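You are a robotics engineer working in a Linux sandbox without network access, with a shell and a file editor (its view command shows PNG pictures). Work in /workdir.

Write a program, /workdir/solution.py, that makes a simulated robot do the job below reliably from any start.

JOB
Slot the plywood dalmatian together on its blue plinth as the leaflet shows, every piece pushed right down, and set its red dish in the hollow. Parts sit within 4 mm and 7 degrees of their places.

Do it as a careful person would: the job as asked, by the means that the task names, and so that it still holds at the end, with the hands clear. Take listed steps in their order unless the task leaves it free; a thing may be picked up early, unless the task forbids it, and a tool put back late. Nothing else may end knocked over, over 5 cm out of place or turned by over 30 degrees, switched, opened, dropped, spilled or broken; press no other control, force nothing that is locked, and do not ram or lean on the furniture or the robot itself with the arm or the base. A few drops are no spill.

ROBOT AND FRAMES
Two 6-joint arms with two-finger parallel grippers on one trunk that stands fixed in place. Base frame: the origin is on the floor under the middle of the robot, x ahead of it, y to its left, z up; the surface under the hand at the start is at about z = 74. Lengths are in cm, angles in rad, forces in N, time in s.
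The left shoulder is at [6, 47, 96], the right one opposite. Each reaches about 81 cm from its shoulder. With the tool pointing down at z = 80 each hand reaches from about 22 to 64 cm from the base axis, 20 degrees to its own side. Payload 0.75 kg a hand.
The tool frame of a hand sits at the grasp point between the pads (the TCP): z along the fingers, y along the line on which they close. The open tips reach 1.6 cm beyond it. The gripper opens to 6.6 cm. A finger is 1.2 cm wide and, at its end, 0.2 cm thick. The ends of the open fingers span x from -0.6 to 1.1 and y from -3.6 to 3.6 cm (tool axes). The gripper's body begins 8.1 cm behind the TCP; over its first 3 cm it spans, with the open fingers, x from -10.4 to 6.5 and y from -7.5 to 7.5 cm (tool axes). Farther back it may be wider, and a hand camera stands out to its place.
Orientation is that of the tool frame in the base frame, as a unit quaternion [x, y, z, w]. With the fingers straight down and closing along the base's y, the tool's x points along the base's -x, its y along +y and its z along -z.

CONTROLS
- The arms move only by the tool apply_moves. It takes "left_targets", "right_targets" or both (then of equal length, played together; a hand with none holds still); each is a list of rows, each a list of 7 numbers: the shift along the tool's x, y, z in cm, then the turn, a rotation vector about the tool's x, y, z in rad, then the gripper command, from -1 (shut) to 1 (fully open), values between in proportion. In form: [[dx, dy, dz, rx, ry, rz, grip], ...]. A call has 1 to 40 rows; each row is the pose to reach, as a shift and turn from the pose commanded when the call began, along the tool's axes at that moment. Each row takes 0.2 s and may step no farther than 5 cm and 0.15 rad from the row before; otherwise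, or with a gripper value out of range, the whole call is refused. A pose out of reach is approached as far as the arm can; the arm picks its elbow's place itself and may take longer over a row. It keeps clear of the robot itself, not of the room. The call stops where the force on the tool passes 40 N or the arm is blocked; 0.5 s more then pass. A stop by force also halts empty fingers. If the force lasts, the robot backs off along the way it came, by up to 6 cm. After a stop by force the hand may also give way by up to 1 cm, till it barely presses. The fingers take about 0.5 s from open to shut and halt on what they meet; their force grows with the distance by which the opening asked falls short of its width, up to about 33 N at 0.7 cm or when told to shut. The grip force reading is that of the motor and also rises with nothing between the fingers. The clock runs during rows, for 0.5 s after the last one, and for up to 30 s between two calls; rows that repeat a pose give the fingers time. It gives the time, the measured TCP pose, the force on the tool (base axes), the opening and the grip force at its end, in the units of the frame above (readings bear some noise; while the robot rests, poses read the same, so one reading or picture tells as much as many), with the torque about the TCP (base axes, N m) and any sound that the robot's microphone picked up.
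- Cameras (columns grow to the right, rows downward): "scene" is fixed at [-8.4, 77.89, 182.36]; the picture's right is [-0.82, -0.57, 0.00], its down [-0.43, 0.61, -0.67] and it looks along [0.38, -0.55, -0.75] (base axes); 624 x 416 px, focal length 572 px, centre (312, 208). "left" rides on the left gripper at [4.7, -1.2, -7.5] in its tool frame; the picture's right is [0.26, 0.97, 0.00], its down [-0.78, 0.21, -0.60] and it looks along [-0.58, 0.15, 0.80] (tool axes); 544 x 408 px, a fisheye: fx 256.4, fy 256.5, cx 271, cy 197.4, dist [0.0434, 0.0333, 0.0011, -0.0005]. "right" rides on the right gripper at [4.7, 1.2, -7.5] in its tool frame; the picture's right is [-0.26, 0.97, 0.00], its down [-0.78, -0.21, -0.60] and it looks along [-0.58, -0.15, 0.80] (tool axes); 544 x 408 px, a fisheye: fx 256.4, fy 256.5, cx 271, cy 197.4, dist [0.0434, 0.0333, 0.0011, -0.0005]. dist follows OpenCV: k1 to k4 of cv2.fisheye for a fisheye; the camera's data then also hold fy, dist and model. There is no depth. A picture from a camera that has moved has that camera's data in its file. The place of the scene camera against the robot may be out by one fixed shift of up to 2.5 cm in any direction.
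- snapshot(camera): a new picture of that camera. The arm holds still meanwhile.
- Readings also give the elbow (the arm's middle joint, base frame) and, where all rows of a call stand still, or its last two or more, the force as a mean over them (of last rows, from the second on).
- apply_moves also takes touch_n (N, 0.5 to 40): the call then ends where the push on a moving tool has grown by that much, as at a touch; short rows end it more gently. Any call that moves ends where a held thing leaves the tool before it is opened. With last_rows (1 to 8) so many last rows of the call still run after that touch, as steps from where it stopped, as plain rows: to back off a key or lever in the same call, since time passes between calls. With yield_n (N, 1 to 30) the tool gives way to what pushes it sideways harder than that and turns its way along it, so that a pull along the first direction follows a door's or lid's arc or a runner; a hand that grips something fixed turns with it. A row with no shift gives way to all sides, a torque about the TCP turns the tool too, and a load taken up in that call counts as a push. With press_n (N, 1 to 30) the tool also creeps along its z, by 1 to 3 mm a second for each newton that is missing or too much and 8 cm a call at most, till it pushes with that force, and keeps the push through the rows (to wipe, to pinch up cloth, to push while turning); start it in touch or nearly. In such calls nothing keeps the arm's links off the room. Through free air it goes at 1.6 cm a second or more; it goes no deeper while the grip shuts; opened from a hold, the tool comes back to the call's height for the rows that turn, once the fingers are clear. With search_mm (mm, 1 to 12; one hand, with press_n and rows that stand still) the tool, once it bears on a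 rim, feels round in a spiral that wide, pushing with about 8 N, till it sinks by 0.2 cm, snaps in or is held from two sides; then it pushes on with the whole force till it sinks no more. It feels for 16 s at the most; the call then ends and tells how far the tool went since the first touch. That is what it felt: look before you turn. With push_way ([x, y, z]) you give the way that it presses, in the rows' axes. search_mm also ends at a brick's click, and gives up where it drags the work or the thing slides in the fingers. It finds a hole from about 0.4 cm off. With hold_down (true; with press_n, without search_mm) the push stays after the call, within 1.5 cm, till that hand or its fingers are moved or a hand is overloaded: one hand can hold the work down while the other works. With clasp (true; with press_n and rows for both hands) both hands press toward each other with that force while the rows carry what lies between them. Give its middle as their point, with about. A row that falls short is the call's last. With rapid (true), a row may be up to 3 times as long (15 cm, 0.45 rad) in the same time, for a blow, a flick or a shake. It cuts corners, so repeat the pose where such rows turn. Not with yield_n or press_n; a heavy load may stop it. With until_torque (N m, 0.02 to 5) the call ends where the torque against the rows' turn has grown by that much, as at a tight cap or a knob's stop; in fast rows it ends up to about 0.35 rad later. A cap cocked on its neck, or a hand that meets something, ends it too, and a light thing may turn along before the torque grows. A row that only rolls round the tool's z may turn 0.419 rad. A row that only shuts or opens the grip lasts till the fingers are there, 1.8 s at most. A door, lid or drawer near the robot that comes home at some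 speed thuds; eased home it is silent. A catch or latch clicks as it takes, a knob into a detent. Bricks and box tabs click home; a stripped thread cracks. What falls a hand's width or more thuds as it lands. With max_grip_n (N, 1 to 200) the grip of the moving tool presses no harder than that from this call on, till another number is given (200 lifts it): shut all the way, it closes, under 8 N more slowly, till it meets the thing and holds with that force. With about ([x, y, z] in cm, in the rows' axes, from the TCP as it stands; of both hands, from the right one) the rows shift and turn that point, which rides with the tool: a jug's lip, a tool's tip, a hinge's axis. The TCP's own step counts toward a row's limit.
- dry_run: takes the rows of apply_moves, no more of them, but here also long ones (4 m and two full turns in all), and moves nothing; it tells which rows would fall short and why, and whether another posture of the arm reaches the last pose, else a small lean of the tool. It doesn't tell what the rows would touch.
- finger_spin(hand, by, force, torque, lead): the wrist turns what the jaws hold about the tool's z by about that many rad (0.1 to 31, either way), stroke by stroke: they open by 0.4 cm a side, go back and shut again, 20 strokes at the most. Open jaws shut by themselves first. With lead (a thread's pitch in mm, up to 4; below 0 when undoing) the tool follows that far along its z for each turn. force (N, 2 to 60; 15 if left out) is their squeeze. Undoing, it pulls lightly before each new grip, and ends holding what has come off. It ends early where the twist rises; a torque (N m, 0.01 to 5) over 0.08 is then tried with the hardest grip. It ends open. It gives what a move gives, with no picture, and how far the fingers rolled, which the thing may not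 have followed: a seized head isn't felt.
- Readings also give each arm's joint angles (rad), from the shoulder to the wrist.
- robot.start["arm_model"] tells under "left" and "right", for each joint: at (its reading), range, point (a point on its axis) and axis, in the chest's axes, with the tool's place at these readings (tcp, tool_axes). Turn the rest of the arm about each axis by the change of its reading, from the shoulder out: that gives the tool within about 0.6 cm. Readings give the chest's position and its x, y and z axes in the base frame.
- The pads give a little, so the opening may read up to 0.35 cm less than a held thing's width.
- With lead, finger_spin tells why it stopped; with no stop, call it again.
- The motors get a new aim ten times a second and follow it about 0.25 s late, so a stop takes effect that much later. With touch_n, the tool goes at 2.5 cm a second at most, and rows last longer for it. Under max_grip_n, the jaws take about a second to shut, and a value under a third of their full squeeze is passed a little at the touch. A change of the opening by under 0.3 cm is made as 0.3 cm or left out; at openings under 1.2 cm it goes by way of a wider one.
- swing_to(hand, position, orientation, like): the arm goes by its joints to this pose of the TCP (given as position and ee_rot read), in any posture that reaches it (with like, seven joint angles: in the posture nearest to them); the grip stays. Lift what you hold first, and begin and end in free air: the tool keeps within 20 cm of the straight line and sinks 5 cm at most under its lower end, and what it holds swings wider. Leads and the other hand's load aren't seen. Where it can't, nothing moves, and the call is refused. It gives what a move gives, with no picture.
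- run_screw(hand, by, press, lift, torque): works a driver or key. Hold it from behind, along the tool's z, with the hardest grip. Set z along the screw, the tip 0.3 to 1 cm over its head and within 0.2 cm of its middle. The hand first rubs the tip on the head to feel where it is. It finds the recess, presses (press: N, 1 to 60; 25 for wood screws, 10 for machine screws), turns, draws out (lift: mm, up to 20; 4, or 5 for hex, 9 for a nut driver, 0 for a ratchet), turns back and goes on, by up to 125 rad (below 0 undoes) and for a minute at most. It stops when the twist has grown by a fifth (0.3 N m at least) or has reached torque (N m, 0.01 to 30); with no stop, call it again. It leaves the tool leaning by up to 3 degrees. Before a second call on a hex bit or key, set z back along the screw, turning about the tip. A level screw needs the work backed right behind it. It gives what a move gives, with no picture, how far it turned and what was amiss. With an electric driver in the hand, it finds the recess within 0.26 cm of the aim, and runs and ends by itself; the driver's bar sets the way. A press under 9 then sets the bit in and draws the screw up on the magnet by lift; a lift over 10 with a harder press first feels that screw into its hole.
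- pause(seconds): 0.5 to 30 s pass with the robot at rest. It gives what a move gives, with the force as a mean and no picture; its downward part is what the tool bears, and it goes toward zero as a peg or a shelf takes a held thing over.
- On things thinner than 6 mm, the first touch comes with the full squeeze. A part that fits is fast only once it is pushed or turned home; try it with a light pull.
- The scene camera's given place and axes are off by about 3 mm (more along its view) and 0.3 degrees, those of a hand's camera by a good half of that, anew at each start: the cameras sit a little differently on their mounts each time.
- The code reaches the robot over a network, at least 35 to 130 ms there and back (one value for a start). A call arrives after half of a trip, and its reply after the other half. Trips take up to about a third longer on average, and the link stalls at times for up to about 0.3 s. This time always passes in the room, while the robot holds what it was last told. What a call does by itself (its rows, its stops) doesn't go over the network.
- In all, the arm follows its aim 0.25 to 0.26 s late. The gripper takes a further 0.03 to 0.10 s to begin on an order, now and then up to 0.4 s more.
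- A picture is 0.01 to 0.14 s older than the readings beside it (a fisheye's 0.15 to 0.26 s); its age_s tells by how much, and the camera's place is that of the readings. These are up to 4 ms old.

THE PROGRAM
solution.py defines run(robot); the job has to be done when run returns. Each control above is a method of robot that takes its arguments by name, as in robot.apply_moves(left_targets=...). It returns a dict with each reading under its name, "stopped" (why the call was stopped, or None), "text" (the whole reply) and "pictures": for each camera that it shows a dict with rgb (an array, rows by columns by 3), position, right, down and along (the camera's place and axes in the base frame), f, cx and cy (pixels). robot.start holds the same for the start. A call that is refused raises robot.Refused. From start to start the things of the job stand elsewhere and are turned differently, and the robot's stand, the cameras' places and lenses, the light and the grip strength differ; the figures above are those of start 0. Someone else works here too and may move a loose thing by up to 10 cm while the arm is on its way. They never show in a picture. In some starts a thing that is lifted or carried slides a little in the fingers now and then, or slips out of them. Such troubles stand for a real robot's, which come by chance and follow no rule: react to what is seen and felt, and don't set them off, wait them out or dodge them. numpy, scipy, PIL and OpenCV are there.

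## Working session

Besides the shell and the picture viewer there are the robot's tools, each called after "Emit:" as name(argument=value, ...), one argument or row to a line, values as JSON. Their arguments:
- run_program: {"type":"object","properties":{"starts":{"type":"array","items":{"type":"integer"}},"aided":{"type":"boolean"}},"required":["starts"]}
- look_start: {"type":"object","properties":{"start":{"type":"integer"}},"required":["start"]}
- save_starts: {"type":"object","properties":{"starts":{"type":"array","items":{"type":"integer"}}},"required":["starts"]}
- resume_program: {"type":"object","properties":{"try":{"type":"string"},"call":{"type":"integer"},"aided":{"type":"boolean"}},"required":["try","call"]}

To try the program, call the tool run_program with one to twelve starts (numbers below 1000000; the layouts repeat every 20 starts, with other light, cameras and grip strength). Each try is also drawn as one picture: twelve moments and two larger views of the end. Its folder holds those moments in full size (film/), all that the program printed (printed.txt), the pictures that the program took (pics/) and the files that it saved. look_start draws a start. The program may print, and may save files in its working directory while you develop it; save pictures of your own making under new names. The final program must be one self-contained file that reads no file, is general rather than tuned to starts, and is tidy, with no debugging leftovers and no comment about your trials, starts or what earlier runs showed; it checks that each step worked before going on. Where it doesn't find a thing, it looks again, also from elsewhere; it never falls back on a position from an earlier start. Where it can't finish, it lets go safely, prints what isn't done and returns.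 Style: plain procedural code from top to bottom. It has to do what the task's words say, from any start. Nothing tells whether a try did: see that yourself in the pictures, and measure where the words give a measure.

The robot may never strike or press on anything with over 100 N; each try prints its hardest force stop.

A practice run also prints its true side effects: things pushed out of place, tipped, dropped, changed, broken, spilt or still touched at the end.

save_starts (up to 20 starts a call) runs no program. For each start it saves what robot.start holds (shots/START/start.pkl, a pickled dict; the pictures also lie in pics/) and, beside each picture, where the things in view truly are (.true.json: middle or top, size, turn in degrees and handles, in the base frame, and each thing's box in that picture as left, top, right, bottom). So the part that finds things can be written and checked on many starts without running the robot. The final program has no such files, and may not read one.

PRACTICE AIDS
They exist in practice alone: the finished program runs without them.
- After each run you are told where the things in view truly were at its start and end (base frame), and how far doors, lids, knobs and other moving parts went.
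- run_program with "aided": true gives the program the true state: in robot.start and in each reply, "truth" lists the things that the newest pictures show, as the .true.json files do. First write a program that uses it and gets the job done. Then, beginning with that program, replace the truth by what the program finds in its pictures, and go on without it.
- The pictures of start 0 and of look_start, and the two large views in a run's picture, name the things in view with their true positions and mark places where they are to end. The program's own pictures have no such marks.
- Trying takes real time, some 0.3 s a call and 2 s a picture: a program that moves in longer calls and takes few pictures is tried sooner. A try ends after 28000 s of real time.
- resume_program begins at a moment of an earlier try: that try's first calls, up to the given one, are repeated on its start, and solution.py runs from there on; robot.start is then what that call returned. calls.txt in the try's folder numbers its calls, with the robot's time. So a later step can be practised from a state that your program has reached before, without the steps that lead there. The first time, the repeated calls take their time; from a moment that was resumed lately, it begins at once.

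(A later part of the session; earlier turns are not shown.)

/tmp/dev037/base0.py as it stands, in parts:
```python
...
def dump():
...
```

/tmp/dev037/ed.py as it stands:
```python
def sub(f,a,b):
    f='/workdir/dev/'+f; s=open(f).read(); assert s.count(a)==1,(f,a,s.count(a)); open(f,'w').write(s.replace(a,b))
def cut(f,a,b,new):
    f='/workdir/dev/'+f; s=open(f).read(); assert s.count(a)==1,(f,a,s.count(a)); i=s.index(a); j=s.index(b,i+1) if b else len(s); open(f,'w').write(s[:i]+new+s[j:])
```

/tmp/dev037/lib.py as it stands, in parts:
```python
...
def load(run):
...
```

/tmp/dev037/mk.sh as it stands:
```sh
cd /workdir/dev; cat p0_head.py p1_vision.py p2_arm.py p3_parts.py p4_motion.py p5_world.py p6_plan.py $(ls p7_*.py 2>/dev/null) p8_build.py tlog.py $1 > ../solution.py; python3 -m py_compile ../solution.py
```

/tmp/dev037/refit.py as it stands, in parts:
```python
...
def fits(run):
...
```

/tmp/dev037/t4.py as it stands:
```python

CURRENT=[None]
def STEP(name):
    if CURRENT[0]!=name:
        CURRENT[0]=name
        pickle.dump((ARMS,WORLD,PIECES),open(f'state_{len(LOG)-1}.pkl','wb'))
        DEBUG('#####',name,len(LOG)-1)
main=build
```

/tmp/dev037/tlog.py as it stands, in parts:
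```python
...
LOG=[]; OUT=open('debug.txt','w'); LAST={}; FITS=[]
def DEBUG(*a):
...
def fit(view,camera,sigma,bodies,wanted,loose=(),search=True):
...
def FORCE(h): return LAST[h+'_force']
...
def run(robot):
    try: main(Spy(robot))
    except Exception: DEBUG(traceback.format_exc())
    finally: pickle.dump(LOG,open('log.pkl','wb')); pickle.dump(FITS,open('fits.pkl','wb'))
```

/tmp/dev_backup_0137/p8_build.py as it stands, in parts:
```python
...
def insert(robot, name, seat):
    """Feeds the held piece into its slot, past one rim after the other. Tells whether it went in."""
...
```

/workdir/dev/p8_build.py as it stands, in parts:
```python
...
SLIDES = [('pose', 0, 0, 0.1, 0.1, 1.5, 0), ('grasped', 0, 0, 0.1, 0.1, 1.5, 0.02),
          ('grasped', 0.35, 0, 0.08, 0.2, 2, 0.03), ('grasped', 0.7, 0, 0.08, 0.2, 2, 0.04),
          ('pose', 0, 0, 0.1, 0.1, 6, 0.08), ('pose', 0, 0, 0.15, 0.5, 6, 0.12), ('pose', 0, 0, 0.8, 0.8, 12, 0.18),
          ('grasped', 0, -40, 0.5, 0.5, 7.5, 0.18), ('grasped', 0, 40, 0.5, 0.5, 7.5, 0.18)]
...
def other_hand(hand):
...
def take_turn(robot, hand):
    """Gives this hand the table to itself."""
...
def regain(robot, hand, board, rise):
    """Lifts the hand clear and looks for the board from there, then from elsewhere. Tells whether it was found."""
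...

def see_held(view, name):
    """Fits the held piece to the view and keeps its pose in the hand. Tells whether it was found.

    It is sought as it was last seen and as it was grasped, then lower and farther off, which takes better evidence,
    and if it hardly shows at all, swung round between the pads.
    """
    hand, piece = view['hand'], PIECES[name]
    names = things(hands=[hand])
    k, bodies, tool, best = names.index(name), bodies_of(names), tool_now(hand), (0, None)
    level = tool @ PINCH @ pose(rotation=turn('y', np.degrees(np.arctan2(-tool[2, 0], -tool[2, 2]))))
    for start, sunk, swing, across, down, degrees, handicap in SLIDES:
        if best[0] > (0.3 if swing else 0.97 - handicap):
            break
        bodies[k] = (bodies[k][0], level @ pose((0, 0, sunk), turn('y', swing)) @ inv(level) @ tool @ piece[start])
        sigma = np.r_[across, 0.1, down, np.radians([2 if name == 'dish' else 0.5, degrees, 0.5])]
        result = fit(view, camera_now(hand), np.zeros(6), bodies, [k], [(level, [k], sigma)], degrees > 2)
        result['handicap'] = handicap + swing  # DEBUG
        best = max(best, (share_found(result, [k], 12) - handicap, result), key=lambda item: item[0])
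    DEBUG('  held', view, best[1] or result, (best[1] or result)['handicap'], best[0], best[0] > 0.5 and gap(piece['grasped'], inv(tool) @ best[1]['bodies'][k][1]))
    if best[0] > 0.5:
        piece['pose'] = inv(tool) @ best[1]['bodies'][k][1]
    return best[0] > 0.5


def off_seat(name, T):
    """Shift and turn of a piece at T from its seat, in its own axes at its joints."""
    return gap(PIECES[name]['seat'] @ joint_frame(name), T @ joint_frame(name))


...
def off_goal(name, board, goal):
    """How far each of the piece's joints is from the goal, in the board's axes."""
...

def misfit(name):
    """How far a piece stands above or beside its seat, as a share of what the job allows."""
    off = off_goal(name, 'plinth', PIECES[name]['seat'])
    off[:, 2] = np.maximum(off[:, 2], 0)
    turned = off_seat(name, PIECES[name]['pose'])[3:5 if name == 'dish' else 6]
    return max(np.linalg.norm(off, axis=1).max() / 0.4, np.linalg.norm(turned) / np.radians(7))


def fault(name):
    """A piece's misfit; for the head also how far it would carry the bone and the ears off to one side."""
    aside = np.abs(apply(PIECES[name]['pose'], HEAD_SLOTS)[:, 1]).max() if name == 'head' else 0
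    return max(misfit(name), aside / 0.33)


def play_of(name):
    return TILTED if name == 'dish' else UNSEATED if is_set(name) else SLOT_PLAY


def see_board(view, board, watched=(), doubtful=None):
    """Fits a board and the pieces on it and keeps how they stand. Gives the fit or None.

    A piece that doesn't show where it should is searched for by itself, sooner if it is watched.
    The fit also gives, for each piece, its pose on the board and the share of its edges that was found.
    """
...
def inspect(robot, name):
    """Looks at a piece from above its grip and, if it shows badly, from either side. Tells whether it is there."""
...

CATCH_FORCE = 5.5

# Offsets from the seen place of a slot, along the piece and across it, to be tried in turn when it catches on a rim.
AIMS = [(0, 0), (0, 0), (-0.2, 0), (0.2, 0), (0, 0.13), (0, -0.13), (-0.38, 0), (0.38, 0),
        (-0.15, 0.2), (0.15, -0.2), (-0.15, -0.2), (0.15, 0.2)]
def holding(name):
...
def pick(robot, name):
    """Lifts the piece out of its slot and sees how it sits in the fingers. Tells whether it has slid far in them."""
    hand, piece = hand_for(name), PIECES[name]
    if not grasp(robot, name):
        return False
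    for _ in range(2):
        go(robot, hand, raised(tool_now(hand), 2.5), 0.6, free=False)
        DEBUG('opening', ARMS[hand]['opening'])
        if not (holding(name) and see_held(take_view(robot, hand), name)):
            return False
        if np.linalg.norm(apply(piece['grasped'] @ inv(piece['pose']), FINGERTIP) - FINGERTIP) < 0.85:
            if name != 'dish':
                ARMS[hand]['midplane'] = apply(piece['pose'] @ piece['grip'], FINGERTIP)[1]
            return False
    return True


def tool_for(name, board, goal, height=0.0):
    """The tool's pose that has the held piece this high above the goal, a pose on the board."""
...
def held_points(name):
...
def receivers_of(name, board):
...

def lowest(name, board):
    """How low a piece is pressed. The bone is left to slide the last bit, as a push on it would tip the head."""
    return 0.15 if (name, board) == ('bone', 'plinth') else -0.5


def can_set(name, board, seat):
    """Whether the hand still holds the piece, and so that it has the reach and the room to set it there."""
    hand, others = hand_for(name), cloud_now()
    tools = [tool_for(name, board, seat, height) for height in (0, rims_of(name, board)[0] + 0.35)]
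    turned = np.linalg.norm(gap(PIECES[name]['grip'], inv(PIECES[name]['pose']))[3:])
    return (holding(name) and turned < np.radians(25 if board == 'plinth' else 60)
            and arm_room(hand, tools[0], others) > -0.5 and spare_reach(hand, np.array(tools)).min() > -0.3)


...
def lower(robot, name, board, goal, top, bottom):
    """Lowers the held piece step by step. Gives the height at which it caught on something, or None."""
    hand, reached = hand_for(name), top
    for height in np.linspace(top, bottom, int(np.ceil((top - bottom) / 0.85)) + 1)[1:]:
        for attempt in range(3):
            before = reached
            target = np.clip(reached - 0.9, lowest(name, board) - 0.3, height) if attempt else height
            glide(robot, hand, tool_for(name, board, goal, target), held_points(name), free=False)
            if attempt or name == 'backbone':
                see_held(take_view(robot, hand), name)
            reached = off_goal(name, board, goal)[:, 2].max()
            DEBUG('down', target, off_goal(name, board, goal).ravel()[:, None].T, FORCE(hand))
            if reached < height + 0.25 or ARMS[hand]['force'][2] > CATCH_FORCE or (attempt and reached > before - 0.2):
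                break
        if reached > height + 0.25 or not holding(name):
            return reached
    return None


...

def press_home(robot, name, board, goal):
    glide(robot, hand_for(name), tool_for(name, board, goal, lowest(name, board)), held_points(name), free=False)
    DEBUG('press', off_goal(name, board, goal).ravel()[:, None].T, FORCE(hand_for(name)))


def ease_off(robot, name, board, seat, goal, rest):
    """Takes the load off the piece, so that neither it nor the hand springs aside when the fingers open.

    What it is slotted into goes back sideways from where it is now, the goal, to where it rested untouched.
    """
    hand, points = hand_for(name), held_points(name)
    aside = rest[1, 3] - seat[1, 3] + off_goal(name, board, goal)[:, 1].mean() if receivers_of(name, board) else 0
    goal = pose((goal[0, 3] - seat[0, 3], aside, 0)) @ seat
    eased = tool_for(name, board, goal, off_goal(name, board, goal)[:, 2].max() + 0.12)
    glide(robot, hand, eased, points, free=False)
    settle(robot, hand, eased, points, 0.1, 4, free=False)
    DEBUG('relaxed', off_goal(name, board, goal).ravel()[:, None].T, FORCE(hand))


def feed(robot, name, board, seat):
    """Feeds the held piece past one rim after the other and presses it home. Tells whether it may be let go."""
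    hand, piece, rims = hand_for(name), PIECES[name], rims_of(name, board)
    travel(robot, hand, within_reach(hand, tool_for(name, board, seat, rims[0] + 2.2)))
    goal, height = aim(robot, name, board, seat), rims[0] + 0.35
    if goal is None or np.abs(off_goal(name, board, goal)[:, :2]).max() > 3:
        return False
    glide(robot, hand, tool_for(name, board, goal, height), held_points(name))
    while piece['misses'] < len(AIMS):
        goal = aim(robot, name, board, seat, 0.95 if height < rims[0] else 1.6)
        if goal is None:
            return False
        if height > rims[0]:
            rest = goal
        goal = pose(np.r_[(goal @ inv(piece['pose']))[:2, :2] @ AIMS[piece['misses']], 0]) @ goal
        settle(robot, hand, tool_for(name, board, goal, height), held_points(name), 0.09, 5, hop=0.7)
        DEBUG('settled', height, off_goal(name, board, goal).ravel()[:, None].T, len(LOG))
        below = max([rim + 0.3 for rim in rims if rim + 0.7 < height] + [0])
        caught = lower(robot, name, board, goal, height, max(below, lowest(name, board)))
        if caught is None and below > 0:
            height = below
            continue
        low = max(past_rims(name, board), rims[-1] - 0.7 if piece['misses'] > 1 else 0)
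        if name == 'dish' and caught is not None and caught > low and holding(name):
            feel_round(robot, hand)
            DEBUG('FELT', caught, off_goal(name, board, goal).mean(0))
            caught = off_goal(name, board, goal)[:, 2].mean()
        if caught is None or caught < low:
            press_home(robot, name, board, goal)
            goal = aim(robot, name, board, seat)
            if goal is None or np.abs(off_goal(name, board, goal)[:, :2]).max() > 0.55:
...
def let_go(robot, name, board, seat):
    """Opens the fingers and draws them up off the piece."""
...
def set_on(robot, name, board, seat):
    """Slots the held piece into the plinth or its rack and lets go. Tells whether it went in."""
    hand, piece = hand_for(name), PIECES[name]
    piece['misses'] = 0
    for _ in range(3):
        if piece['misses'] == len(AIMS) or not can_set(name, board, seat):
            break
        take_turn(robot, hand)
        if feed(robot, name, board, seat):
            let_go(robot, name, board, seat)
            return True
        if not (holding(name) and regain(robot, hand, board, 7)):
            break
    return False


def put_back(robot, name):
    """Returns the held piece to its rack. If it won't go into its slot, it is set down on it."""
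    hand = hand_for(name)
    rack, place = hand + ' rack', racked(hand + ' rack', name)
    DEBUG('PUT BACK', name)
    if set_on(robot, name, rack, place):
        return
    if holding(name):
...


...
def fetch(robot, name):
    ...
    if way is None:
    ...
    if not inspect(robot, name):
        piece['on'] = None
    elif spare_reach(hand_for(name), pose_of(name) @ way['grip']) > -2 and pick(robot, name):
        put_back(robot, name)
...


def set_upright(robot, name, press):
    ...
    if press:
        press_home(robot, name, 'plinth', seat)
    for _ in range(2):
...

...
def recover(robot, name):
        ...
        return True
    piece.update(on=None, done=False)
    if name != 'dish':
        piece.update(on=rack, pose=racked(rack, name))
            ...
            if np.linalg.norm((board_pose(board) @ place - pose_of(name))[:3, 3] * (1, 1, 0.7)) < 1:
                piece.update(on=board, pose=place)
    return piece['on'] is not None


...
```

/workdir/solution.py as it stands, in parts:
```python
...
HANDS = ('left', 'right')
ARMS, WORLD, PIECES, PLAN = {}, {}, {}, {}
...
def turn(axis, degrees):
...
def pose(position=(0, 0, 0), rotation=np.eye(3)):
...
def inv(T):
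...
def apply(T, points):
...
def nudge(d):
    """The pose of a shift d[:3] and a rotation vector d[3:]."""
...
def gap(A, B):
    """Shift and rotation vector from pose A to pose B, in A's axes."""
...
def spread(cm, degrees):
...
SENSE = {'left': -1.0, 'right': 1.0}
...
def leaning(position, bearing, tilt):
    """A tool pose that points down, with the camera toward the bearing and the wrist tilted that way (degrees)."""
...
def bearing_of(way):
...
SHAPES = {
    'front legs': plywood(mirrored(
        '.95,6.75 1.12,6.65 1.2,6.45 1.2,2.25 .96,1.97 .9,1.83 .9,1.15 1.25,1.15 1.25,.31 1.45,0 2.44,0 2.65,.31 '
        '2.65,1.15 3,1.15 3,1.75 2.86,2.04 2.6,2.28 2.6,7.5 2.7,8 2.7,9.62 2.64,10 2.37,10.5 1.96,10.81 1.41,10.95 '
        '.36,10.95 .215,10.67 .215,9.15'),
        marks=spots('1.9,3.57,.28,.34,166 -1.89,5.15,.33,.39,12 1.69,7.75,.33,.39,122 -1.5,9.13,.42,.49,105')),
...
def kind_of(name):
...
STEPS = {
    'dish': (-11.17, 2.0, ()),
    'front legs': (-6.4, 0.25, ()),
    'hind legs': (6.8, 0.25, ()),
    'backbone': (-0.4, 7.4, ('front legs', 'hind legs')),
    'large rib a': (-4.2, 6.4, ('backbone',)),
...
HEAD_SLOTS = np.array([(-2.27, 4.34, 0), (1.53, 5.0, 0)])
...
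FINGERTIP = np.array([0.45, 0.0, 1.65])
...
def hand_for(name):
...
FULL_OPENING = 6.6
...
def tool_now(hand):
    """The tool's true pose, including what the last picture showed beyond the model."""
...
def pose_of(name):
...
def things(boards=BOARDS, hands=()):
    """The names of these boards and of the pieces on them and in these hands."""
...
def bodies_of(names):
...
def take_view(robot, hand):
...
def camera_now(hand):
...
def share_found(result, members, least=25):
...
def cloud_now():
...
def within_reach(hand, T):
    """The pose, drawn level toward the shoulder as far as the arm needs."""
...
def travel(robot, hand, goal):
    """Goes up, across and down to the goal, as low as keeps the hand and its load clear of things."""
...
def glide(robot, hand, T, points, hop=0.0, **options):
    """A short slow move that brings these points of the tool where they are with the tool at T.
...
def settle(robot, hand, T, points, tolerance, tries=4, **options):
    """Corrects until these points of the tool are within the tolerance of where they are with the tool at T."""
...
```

```bash
cd /workdir; rm -rf /tmp/dev038; cp -r dev /tmp/dev038; cat > /tmp/e1.py <<'E'
import sys; sys.path.insert(0,'/workdir/dev')
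from ed import *
f='p8_build.py'
# held piece
sub(f,'''def see_held(view, name):''','''def see_held(view, name, slides=SLIDES):''')
sub(f,'''handicap in SLIDES:''','''handicap in slides:''')
sub(f,'''[(level, [k], sigma)], degrees > 2)''','''[(level, [k], sigma)], degrees > 2 or down > 0.3)''')
sub(f,'''def off_seat(name, T):''','''def slide(name):
    """How far the held piece has slid between the fingertips since its pose in them was last sure."""
    return np.linalg.norm(apply(PIECES[name]['grasped'] @ inv(PIECES[name]['pose']), FINGERTIP) - FINGERTIP)


def see_face(robot, name):
    """Holds the piece up to the other hand's camera, as its own sees it edge on and can't tell how it has turned."""
    hand, piece, shape = hand_for(name), PIECES[name], SHAPES[kind_of(name)]
    looker, side, middle = other_hand(hand), -SENSE[hand], pose((shape['low'] + shape['high']) / 2)
    spot = np.array([38, 10 * side, cloud_now()[:, 2].max() + 9])
    T = pose(rotation=turn('z', 180 - bearing_of(tool_now(hand)[:3, 0]))) @ tool_now(hand)
    travel(robot, hand, within_reach(hand, pose(spot - (T @ piece['pose'] @ middle)[:3, 3]) @ T))
    ARMS[looker]['grip'], frame = FULL_OPENING, pose_of(name) @ middle
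    travel(robot, looker, leaning(frame[:3, 3] + (0, -15 * side, 12), 180 + 90 * side, 31))
    view, names = take_view(robot, looker), things(hands=[hand])
    k = names.index(name)
    result = fit(view, camera_now(looker), np.zeros(6), bodies_of(names), [k], [(frame, [k], spread(0.8, (1, 1, 7)))])
    turned = gap(frame, result['bodies'][k][1] @ middle)[5]
    DEBUG('FACE', name, view, result, gap(frame, result['bodies'][k][1] @ middle), gap(piece['grasped'], piece['pose']), slide(name))
    FACES.append(dict(i=len(LOG) - 1, name=name, tool=tool_now(hand), camera=camera_now(looker), piece=dict(piece), names=names, poses=[pose_of(n) for n in names], mounts={h: ARMS[h]['mount'] for h in HANDS}, openings={h: ARMS[h]['opening'] for h in HANDS}, world=(WORLD['front'], WORLD['back'])))  # DEBUG
    own = take_view(robot, hand)  # DEBUG
    if slide(name) < 0.22: return  # DEBUG
    if share_found(result, [k]) > 0.45:
        piece['pose'] = piece['pose'] @ middle @ nudge(np.r_[0, 0, 0, 0, 0, turned]) @ inv(middle)
        see_held(own, name, [('pose', 0, 0, 0.4, 0.4, 0.3, 0)])
    piece['grasped'] = piece['pose']


def off_seat(name, T):''')
sub(f,'''        if np.linalg.norm(apply(piece['grasped'] @ inv(piece['pose']), FINGERTIP) - FINGERTIP) < 0.85:''','''        if slide(name) < 0.85:''')
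# judging the head and its load
cut(f,'def misfit(name):','def play_of(name):','''def misfit(name):
    """How far a piece stands above or beside its seat, as a share of what the job allows.

    The seats of the bone and the ears go with the head.
    """
    seat, head = PIECES[name]['seat'], PIECES['head']
    if STEPS[name][2] == ('head',):
        seat = head['pose'] @ inv(head['seat']) @ seat
    off = off_goal(name, 'plinth', seat)
    off[:, 2] = np.maximum(off[:, 2], 0)
    turned = gap(seat, PIECES[name]['pose'])[3:5 if name == 'dish' else 6]
    return max(np.linalg.norm(off, axis=1).max() / 0.4, np.linalg.norm(turned) / np.radians(7))


def fault(name):
    """A piece's misfit; for the head also how far off it would carry the bone and the ears."""
    if name != 'head':
        return misfit(name)
    off = apply(PIECES[name]['pose'], HEAD_SLOTS) - apply(PIECES[name]['seat'], HEAD_SLOTS)
    return max(misfit(name), np.linalg.norm(off / (0.5, 0.33, 0.55), axis=1).max())


''')
# gentler setting
sub(f,'''CATCH_FORCE = 5.5

''','''# How low the pieces are pressed that overhang the legs, where a firm push would tip the dog or its head.
LIGHT_PRESS = {'collar': -0.2, 'rump': -0.2, 'tail': -0.2, 'head': -0.2, 'bone': 0.15, 'ears': 0.1}

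''')
cut(f,'def lowest(name, board):','def can_set(','''def lowest(name, board):
    return LIGHT_PRESS.get(name, -0.5) if board == 'plinth' else -0.5


''')
sub(f,'''    hand, reached = hand_for(name), top
''','''    hand, reached = hand_for(name), top
    most_force = 4.0 if len(receivers_of(name, board)) == 1 else 5.5
''')
sub(f,'''> CATCH_FORCE or''','''> most_force or''')
cut(f,'def press_home(','def feed(','''def press_home(robot, name, board, goal, height):
    glide(robot, hand_for(name), tool_for(name, board, goal, height), held_points(name), free=False)
    DEBUG('press', off_goal(name, board, goal).ravel()[:, None].T, FORCE(hand_for(name)))


def ease_off(robot, name, board, seat, goal):
    """Takes the load off the piece, so that neither it nor the hand springs aside when the fingers open.

    What it is slotted into goes back sideways from where it is now, the goal, to its own seat.
    """
    hand, points = hand_for(name), held_points(name)
    aside = np.clip(off_goal(name, board, goal)[:, 1].mean(), -0.25, 0.25) if receivers_of(name, board) else 0
    goal = pose((goal[0, 3] - seat[0, 3], aside, 0)) @ seat
    eased = tool_for(name, board, goal, off_goal(name, board, goal)[:, 2].max() + 0.12)
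    glide(robot, hand, eased, points, free=False)
    settle(robot, hand, eased, points, 0.1, 4, free=False)
    DEBUG('relaxed', off_goal(name, board, goal).ravel()[:, None].T, FORCE(hand))


def has_slid(name):
    return name != 'dish' and slide(name) > 0.22


''')
sub(f,'''    if goal is None or np.abs(off_goal(name, board, goal)[:, :2]).max() > 3:''','''    if goal is None or has_slid(name) or np.abs(off_goal(name, board, goal)[:, :2]).max() > 3:''')
sub(f,'''        if goal is None:
            return False
        if height > rims[0]:
            rest = goal
''','''        if goal is None or (has_slid(name) and (height > rims[0] or piece['misses'] > 1)):
            return False
''')
sub(f,'''rims[-1] - 0.7 if piece['misses'] > 1 else 0)''','''rims[-1] - 0.7)''')
sub(f,'''            press_home(robot, name, board, goal)
''','''            press_home(robot, name, board, goal, lowest(name, board))
''')
sub(f,'''ease_off(robot, name, board, seat, goal, rest)''','''ease_off(robot, name, board, seat, goal)''')
sub(f,'''        press_home(robot, name, 'plinth', seat)''','''        press_home(robot, name, 'plinth', seat, -0.3)''')
cut(f,'''    for _ in range(3):
        if piece['misses'] == len(AIMS)''','def put_back','''    if ALWAYS and name != 'dish' and holding(name): see_face(robot, name)  # DEBUG
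    for _ in range(5):
        if piece['misses'] == len(AIMS) or not can_set(name, board, seat):
            break
        take_turn(robot, hand)
        if feed(robot, name, board, seat):
            let_go(robot, name, board, seat)
            return True
        if not (holding(name) and regain(robot, hand, board, 7)):
            break
        if has_slid(name):
            see_face(robot, name)
            piece['misses'] = min(piece['misses'], 1)
    return False


''')
# recovering
sub(f,'''    piece.update(on=None, done=False)
    if name != 'dish':''','''    piece['on'] = None
    if name != 'dish':''')
sub(f,'''                piece.update(on=board, pose=place)
    return piece['on'] is not None''','''                piece.update(on=board, pose=place)
    piece['done'] &= piece['on'] is None
    return piece['on'] is not None''')
sub(f,'''            put_back(robot, name)
    elif not inspect(robot, name):''','''            put_back(robot, name)
        elif STEPS[name][2] == ('head',):
            PIECES['head']['amiss'] = True
    elif not inspect(robot, name):''')
sub('tlog.py',"FITS=[]","FITS=[]; FACES=[]; ALWAYS=True")
sub('tlog.py',"pickle.dump(FITS,open('fits.pkl','wb'))","pickle.dump(FITS,open('fits.pkl','wb')); pickle.dump(FACES,open('faces.pkl','wb'))")
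E
python3 /tmp/e1.py; sh dev/mk.sh t4.py; python3 -c "
import ast;ast.parse(open('/workdir/solution.py').read())"; grep -n "DEBUG('placed'" dev/p8_build.py | head -2; awk '/#543|#546|#54[0-9]|#55[0-9]/' runs/038_start133/debug.txt | cut -c1-200 | head -30
```

```text
235:        DEBUG('placed' if board == 'plinth' else 'rack', view, result, result and result['found'][name], result and board == 'plinth' and off_seat(name, result['poses'][name]))
  held #541 [106/123] 0 0.86 [ 0.06 -0.01 -0.04  0.21 -0.11  0.13]
  dog #541 [490/618] [[ 0.05  0.03 -0.  ]] [[ 0.12 -0.11  4.61]] [0.82]
  held #543 [110/125] 0 0.88 [ 0.03 -0.01 -0.04  0.24 -0.07 -0.05]
  dog #543 [443/574] [[0.05 0.02 0.  ]] [[0.09 0.05 3.  ]] [0.67]
  held #546 [109/122] 0 0.89 [ 0.07 -0.02 -0.04  0.55 -0.07  0.22]
  AMISS collar #546 0.90 [-0.05  0.   -0.35  0.01  0.91 -1.33]
  dog #546 [402/519] [[ 0.35 -0.01 -0.38]] [[0.   0.02 1.61]] [0.9]
  held #551 [108/132] 0.02 0.80 [ 0.03  0.01  0.    0.05 -0.2   0.  ]
  AMISS backbone #551 0.29 43.25
  AMISS collar #551 0.75 [-0.13  0.   -0.42 -0.73 -0.2  -1.57]
  dog #551 [311/440] [[ 0.46  0.06 -0.22]] [[ 0.47  0.09 -0.18]] [0.75]
placed #557 [770/904] 0.88 [ 0.11 -0.14  0.02  0.27 -0.05  0.25]
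placed #559 [1349/1555] 0.41 [-0.08  0.18 -0.48 -1.43 -0.45 -2.17]
```

```bash
cd /workdir; cat dev/show.py | head -40; python3 - <<'E'
import pickle,numpy as np
F=pickle.load(open('/workdir/runs/038_start133/fits.pkl','rb'))
for f in F:
    if f['i'] in (541,543,546,551,557,559) and len(f['wanted'])>1:
        print(f['i'],f['search'],np.round(f['sigma'],3),len(f['loose']),' '.join(f"{f['bodies'][k][0][:6]}:{f['hits'][k]:.0f}/{f['count'][k]:.0f}" for k in f['wanted']))
E
```

```text
# usage: show.py RUN ZOOM idx...
import sys,os
if os.path.exists('/tmp/x.png'): os.remove('/tmp/x.png')
exec(open('/workdir/dev/off.py').read())
run=sys.argv[1]; L=pickle.load(open(f'/workdir/runs/{run}/log.pkl','rb')); F=pickle.load(open(f'/workdir/runs/{run}/fits.pkl','rb'))
ims=[]; z=float(sys.argv[2])
for a in sys.argv[3:]:
    i=int(a); g={}
    for f in F:
        if f['i']==i and f['pixel'] is not None:
            g[tuple(f['wanted'])]=f; print(i,f['search'],' '.join(f"{f['bodies'][k][0][:7]} {int(f['hits'][k])}/{int(f['count'][k])}" for k in f['wanted']))
    res={k:np.concatenate([f[k] for f in g.values()]) for k in ('pixel','hit')} if g else {}
    im=overlay({'picture':list(L[i][1]['pictures'].values())[0]},res,z,rot=False,crop=(0,0,544,int(os.environ.get('H',300)))); cv2.putText(im,a,(5,20),0,.7,(255,255,0),2); ims.append(im)
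montage(ims,min(len(ims),2 if len(ims)<=4 else 3))
541 False [0.238 0.253 0.228 0.012 0.012 0.012] 13 plinth:112/133 hind l:6/6 front :45/69 rump:0/0 large :67/74 small :0/0 large :60/65 large :25/34 small :0/0 backbo:76/111 tail:0/0 collar:73/90 dish:27/37
543 False [0.237 0.249 0.227 0.012 0.012 0.012] 13 plinth:136/137 hind l:0/0 front :58/68 rump:0/0 large :59/72 small :0/0 large :39/46 large :13/14 small :0/0 backbo:50/87 tail:0/0 collar:69/103 dish:19/47
546 False [0.236 0.246 0.226 0.012 0.012 0.012] 13 plinth:126/129 hind l:0/0 front :61/72 rump:0/0 large :45/55 small :0/0 large :18/26 large :3/3 small :0/0 backbo:38/66 tail:0/0 collar:76/115 dish:36/53
551 False [0.234 0.243 0.225 0.012 0.012 0.012] 13 plinth:112/113 hind l:0/0 front :52/73 rump:0/0 large :7/14 small :0/0 large :9/11 large :0/0 small :0/0 backbo:12/43 tail:0/0 collar:67/120 dish:53/67
557 False [0.233 0.231 0.223 0.012 0.012 0.012] 14 plinth:65/91 hind l:48/56 front :0/0 rump:11/24 large :111/117 small :67/81 large :178/195 large :142/154 small :47/52 backbo:85/96 head:0/0 tail:16/38 collar:0/0 dish:0/0
559 False [0.241 0.239 0.229 0.012 0.012 0.012] 14 plinth:40/45 hind l:135/154 front :46/67 rump:59/65 large :137/144 small :97/104 large :157/167 large :141/148 small :95/98 backbo:174/209 head:193/224 tail:48/61 collar:28/69 dish:0/0
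559 True [0. 0. 0. 0. 0. 0.] 1 collar:27/74 head:195/225
559 True [0. 0. 0. 0. 0. 0.] 1 collar:27/74 head:195/225
```

```bash
cd /workdir; H=408 python3 dev/show.py 038_start133 1.6 543 559
```

```text
543 False head 110/125
543 False head 108/125
543 False head 117/129
543 False head 73/127
543 True head 111/125
543 False plinth 136/137 hind le 0/0 front l 58/68 rump 0/0 large r 59/71 small r 0/0 large r 39/46 large r 13/14 small r 0/0 backbon 49/86 tail 0/0 collar 69/102 dish 18/47
543 True dish 29/50
543 True dish 31/45
543 True collar 73/103
543 True collar 98/113
559 False plinth 40/44 hind le 134/154 front l 45/66 rump 59/64 large r 137/143 small r 96/103 large r 156/166 large r 141/148 small r 95/98 backbon 173/209 head 192/224 tail 47/61 collar 28/69 dish 0/0
559 True collar 27/74 head 194/224
559 True collar 26/74 head 194/224
```

View /tmp/x.png

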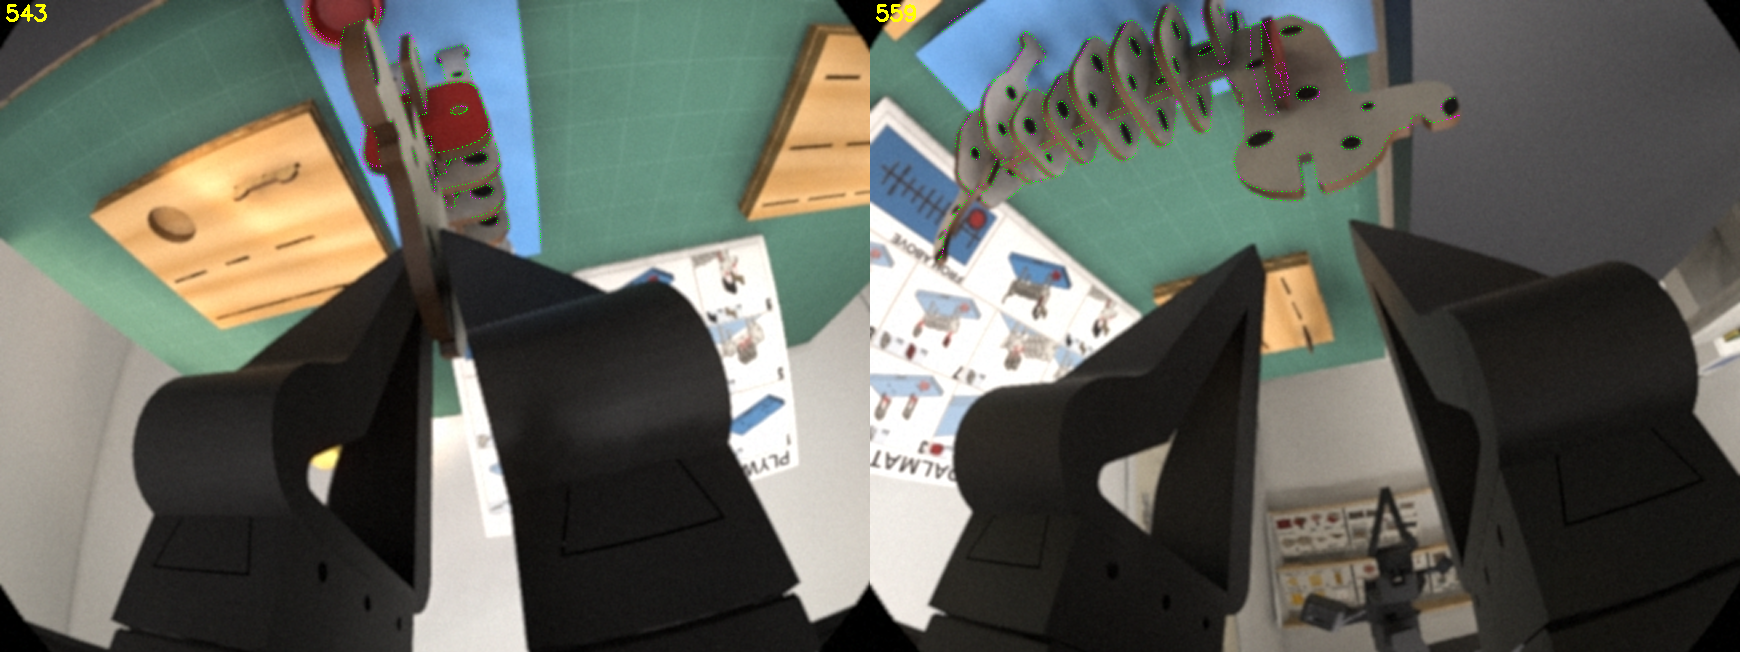

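Emit:
run_program(
  starts=[142,147,133,141],
  aided=true,
)

```text
start 142: the program ran to its end; ended at 1585 s after 752 calls; force stops 0; side effects: none; picture: runs/039_start142/film.png
truly, at the start (base frame, cm): blue dog plinth middle [49.5, 0.3, 75.4], turned -98.0 degrees; hind legs middle [56.8, 38.7, 80.7], turned -90.0 degrees; front legs middle [56.8, 30.5, 80.7], turned -90.0 degrees; rump middle [56.8, 23.3, 77.9], turned -90.0 degrees; large rib middle [49.3, 38.6, 78.2], turned -90.0 degrees; small rib middle [49.3, 30.7, 77.4], turned -90.0 degrees; large rib middle [49.3, 23.4, 78.2], turned -90.0 degrees; black ears middle [41.8, 38.7, 77.3], turned -90.0 degrees; large rib middle [41.8, 30.4, 78.2], turned -90.0 degrees; small rib middle [41.8, 23.3, 77.4], turned -90.0 degrees; backbone middle [57.7, -30.4, 78.4], turned -89.0 degrees; dog head middle [50.1, -24.3, 78.5], turned -89.0 degrees; dog tail middle [50.3, -32.7, 78.5], turned -89.0 degrees; red collar middle [50.4, -39.0, 77.7], turned -89.0 degrees; plywood bone middle [42.6, -24.5, 76.7], turned -89.0 degrees; toy dog dish middle [43.7, -35.7, 76.4], turned -89.0 degrees
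truly, at the end (base frame, cm): blue dog plinth middle [43.3, -7.8, 75.4], turned 1.0 degrees; hind legs middle [50.1, -7.7, 81.1], turned -89.0 degrees; front legs middle [36.9, -7.9, 81.1], turned -89.0 degrees; rump middle [52.3, -7.7, 85.3], turned -89.0 degrees; large rib middle [39.1, -7.8, 84.8], turned -89.0 degrees; small rib middle [45.7, -7.7, 85.2], turned 91.0 degrees; large rib middle [41.3, -7.8, 84.8], turned -89.0 degrees; black ears middle [34.2, -7.9, 94.2], turned 91.0 degrees; large rib middle [43.5, -7.7, 84.8], turned 91.0 degrees; small rib middle [47.9, -7.7, 85.2], turned -89.0 degrees; backbone middle [42.9, -7.8, 86.0], turned 1.0 degrees; dog head middle [32.7, -7.9, 92.5], turned 1.0 degrees; dog tail middle [52.8, -7.6, 89.1], turned 1.0 degrees; red collar middle [34.5, -7.9, 89.1], turned -89.0 degrees; plywood bone middle [30.4, -7.9, 93.5], turned -89.0 degrees; toy dog dish middle [32.2, -11.2, 77.4], turned -55.0 degrees
The dog is built and its dish is set.

start 147: the program ran to its end; ended at 1522 s after 691 calls; force stops 0; side effects: none; picture: runs/039_start147/film.png
truly, at the start (base frame, cm): blue dog plinth middle [44.4, 4.7, 75.4], turned -22.0 degrees; hind legs middle [51.8, 43.7, 80.7], turned -90.0 degrees; front legs middle [51.8, 35.5, 80.7], turned -90.0 degrees; rump middle [51.8, 28.3, 77.9], turned -90.0 degrees; large rib middle [44.3, 43.6, 78.2], turned -90.0 degrees; small rib middle [44.3, 35.7, 77.4], turned -90.0 degrees; large rib middle [44.3, 28.4, 78.2], turned -90.0 degrees; black ears middle [36.8, 43.7, 77.3], turned -90.0 degrees; large rib middle [36.8, 35.4, 78.2], turned -90.0 degrees; small rib middle [36.8, 28.3, 77.4], turned -90.0 degrees; backbone middle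 [53.7, -30.8, 78.4], turned -109.0 degrees; dog head middle [48.6, -22.5, 78.5], turned -109.0 degrees; dog tail middle [45.9, -30.5, 78.5], turned -109.0 degrees; red collar middle [43.9, -36.4, 77.7], turned -109.0 degrees; plywood bone middle [41.5, -20.2, 76.7], turned -109.0 degrees; toy dog dish middle [38.7, -31.1, 76.4], turned -109.0 degrees
truly, at the end (base frame, cm): blue dog plinth middle [36.2, -3.2, 75.4], turned 34.0 degrees; hind legs middle [41.8, 0.6, 81.1], turned 124.0 degrees; front legs middle [30.9, -6.8, 81.1], turned -56.0 degrees; rump middle [43.6, 1.8, 85.3], turned -56.0 degrees; large rib middle [32.7, -5.5, 84.8], turned 124.0 degrees; small rib middle [38.2, -1.8, 85.2], turned 124.0 degrees; large rib middle [34.5, -4.3, 84.8], turned 124.0 degrees; black ears middle [28.6, -8.4, 94.2], turned 124.0 degrees; large rib middle [36.4, -3.1, 84.8], turned 124.0 degrees; small rib middle [40.0, -0.6, 85.2], turned 124.0 degrees; backbone middle [35.9, -3.4, 86.0], turned 34.0 degrees; dog head middle [27.3, -9.2, 92.5], turned 34.0 degrees; dog tail middle [44.0, 2.1, 89.1], turned 34.0 degrees; red collar middle [28.9, -8.2, 89.2], turned -56.0 degrees; plywood bone middle [25.4, -10.5, 93.5], turned -57.0 degrees; toy dog dish middle [28.7, -12.2, 77.4], turned 40.0 degrees
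The dog is built and its dish is set.

start 133: the program ran to its end; ended at 1510 s after 703 calls; force stops 0; side effects: none; picture: runs/039_start133/film.png
truly, at the start (base frame, cm): blue dog plinth middle [39.3, 9.3, 75.4], turned -106.0 degrees; hind legs middle [46.8, 48.7, 80.7], turned -90.0 degrees; front legs middle [46.8, 40.5, 80.7], turned -90.0 degrees; rump middle [46.8, 33.3, 77.9], turned -90.0 degrees; large rib middle [39.3, 48.6, 78.2], turned -90.0 degrees; small rib middle [39.3, 40.7, 77.4], turned -90.0 degrees; large rib middle [39.3, 33.4, 78.2], turned -90.0 degrees; black ears middle [31.8, 48.7, 77.3], turned -90.0 degrees; large rib middle [31.8, 40.4, 78.2], turned -90.0 degrees; small rib middle [31.8, 33.3, 77.4], turned -90.0 degrees; backbone middle [48.3, -21.3, 78.4], turned -86.0 degrees; dog head middle [40.5, -15.6, 78.5], turned -86.0 degrees; dog tail middle [41.0, -23.9, 78.5], turned -86.0 degrees; red collar middle [41.4, -30.2, 77.7], turned -86.0 degrees; plywood bone middle [33.0, -16.0, 76.7], turned -86.0 degrees; toy dog dish middle [34.6, -27.1, 76.4], turned -86.0 degrees
truly, at the end (base frame, cm): blue dog plinth middle [33.5, -2.3, 75.4], turned 4.0 degrees; hind legs middle [40.2, -1.8, 81.1], turned 94.0 degrees; front legs middle [27.1, -2.7, 81.1], turned 94.0 degrees; rump middle [42.4, -1.7, 85.3], turned -86.0 degrees; large rib middle [29.2, -2.5, 84.8], turned 94.0 degrees; small rib middle [35.8, -2.1, 85.2], turned 94.0 degrees; large rib middle [31.4, -2.4, 84.8], turned -86.0 degrees; black ears middle [24.3, -2.9, 94.2], turned 94.0 degrees; large rib middle [33.6, -2.2, 84.8], turned 95.0 degrees; small rib middle [38.0, -1.9, 85.2], turned 94.0 degrees; backbone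 middle [33.0, -2.3, 86.0], turned 4.0 degrees; dog head middle [22.8, -3.0, 92.5], turned 4.0 degrees; dog tail middle [42.9, -1.6, 89.1], turned 3.0 degrees; red collar middle [24.7, -2.8, 89.1], turned -86.0 degrees; plywood bone middle [20.5, -3.1, 93.5], turned -86.0 degrees; toy dog dish middle [22.6, -6.3, 77.4], turned 112.0 degrees
The dog is built and its dish is set.

start 141: the program ran to its end; ended at 1479 s after 679 calls; force stops 0; side effects: none; picture: runs/039_start141/film.png
truly, at the start (base frame, cm): blue dog plinth middle [38.1, 12.3, 75.4], turned -87.0 degrees; hind legs middle [46.8, 48.7, 80.7], turned -90.0 degrees; front legs middle [46.8, 40.5, 80.7], turned -90.0 degrees; rump middle [46.8, 33.3, 77.9], turned -90.0 degrees; large rib middle [39.3, 48.7, 78.2], turned -90.0 degrees; small rib middle [39.3, 40.7, 77.4], turned -90.0 degrees; large rib middle [39.3, 33.5, 78.2], turned -90.0 degrees; black ears middle [31.8, 48.7, 77.3], turned -90.0 degrees; large rib middle [31.8, 40.5, 78.2], turned -90.0 degrees; small rib middle [31.8, 33.3, 77.4], turned -90.0 degrees; backbone middle [50.4, -19.3, 78.4], turned -90.0 degrees; dog head middle [42.9, -13.1, 78.5], turned -90.0 degrees; dog tail middle [42.9, -21.5, 78.5], turned -90.0 degrees; red collar middle [42.9, -27.8, 77.7], turned -90.0 degrees; plywood bone middle [35.4, -13.1, 76.7], turned -90.0 degrees; toy dog dish middle [36.3, -24.3, 76.4], turned -90.0 degrees
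truly, at the end (base frame, cm): blue dog plinth middle [34.0, 0.8, 75.4], turned 1.0 degrees; hind legs middle [40.8, 0.9, 81.1], turned 91.0 degrees; front legs middle [27.6, 0.6, 81.1], turned -89.0 degrees; rump middle [43.0, 0.9, 85.3], turned 91.0 degrees; large rib middle [29.8, 0.7, 84.8], turned -89.0 degrees; small rib middle [36.4, 0.8, 85.2], turned 91.0 degrees; large rib middle [32.0, 0.7, 84.8], turned 91.0 degrees; black ears middle [24.8, 0.6, 94.2], turned -89.0 degrees; large rib middle [34.2, 0.8, 84.8], turned 91.0 degrees; small rib middle [38.6, 0.8, 85.2], turned 88.0 degrees; backbone middle [33.6, 0.7, 86.0], turned 1.0 degrees; dog head middle [23.3, 0.5, 92.5], turned 1.0 degrees; dog tail middle [43.5, 0.9, 89.1], turned 2.0 degrees; red collar middle [25.2, 0.6, 89.1], turned -89.0 degrees; plywood bone middle [21.1, 0.5, 93.5], turned -89.0 degrees; toy dog dish middle [22.8, -2.7, 77.4], turned 74.0 degrees
The dog is built and its dish is set.
```

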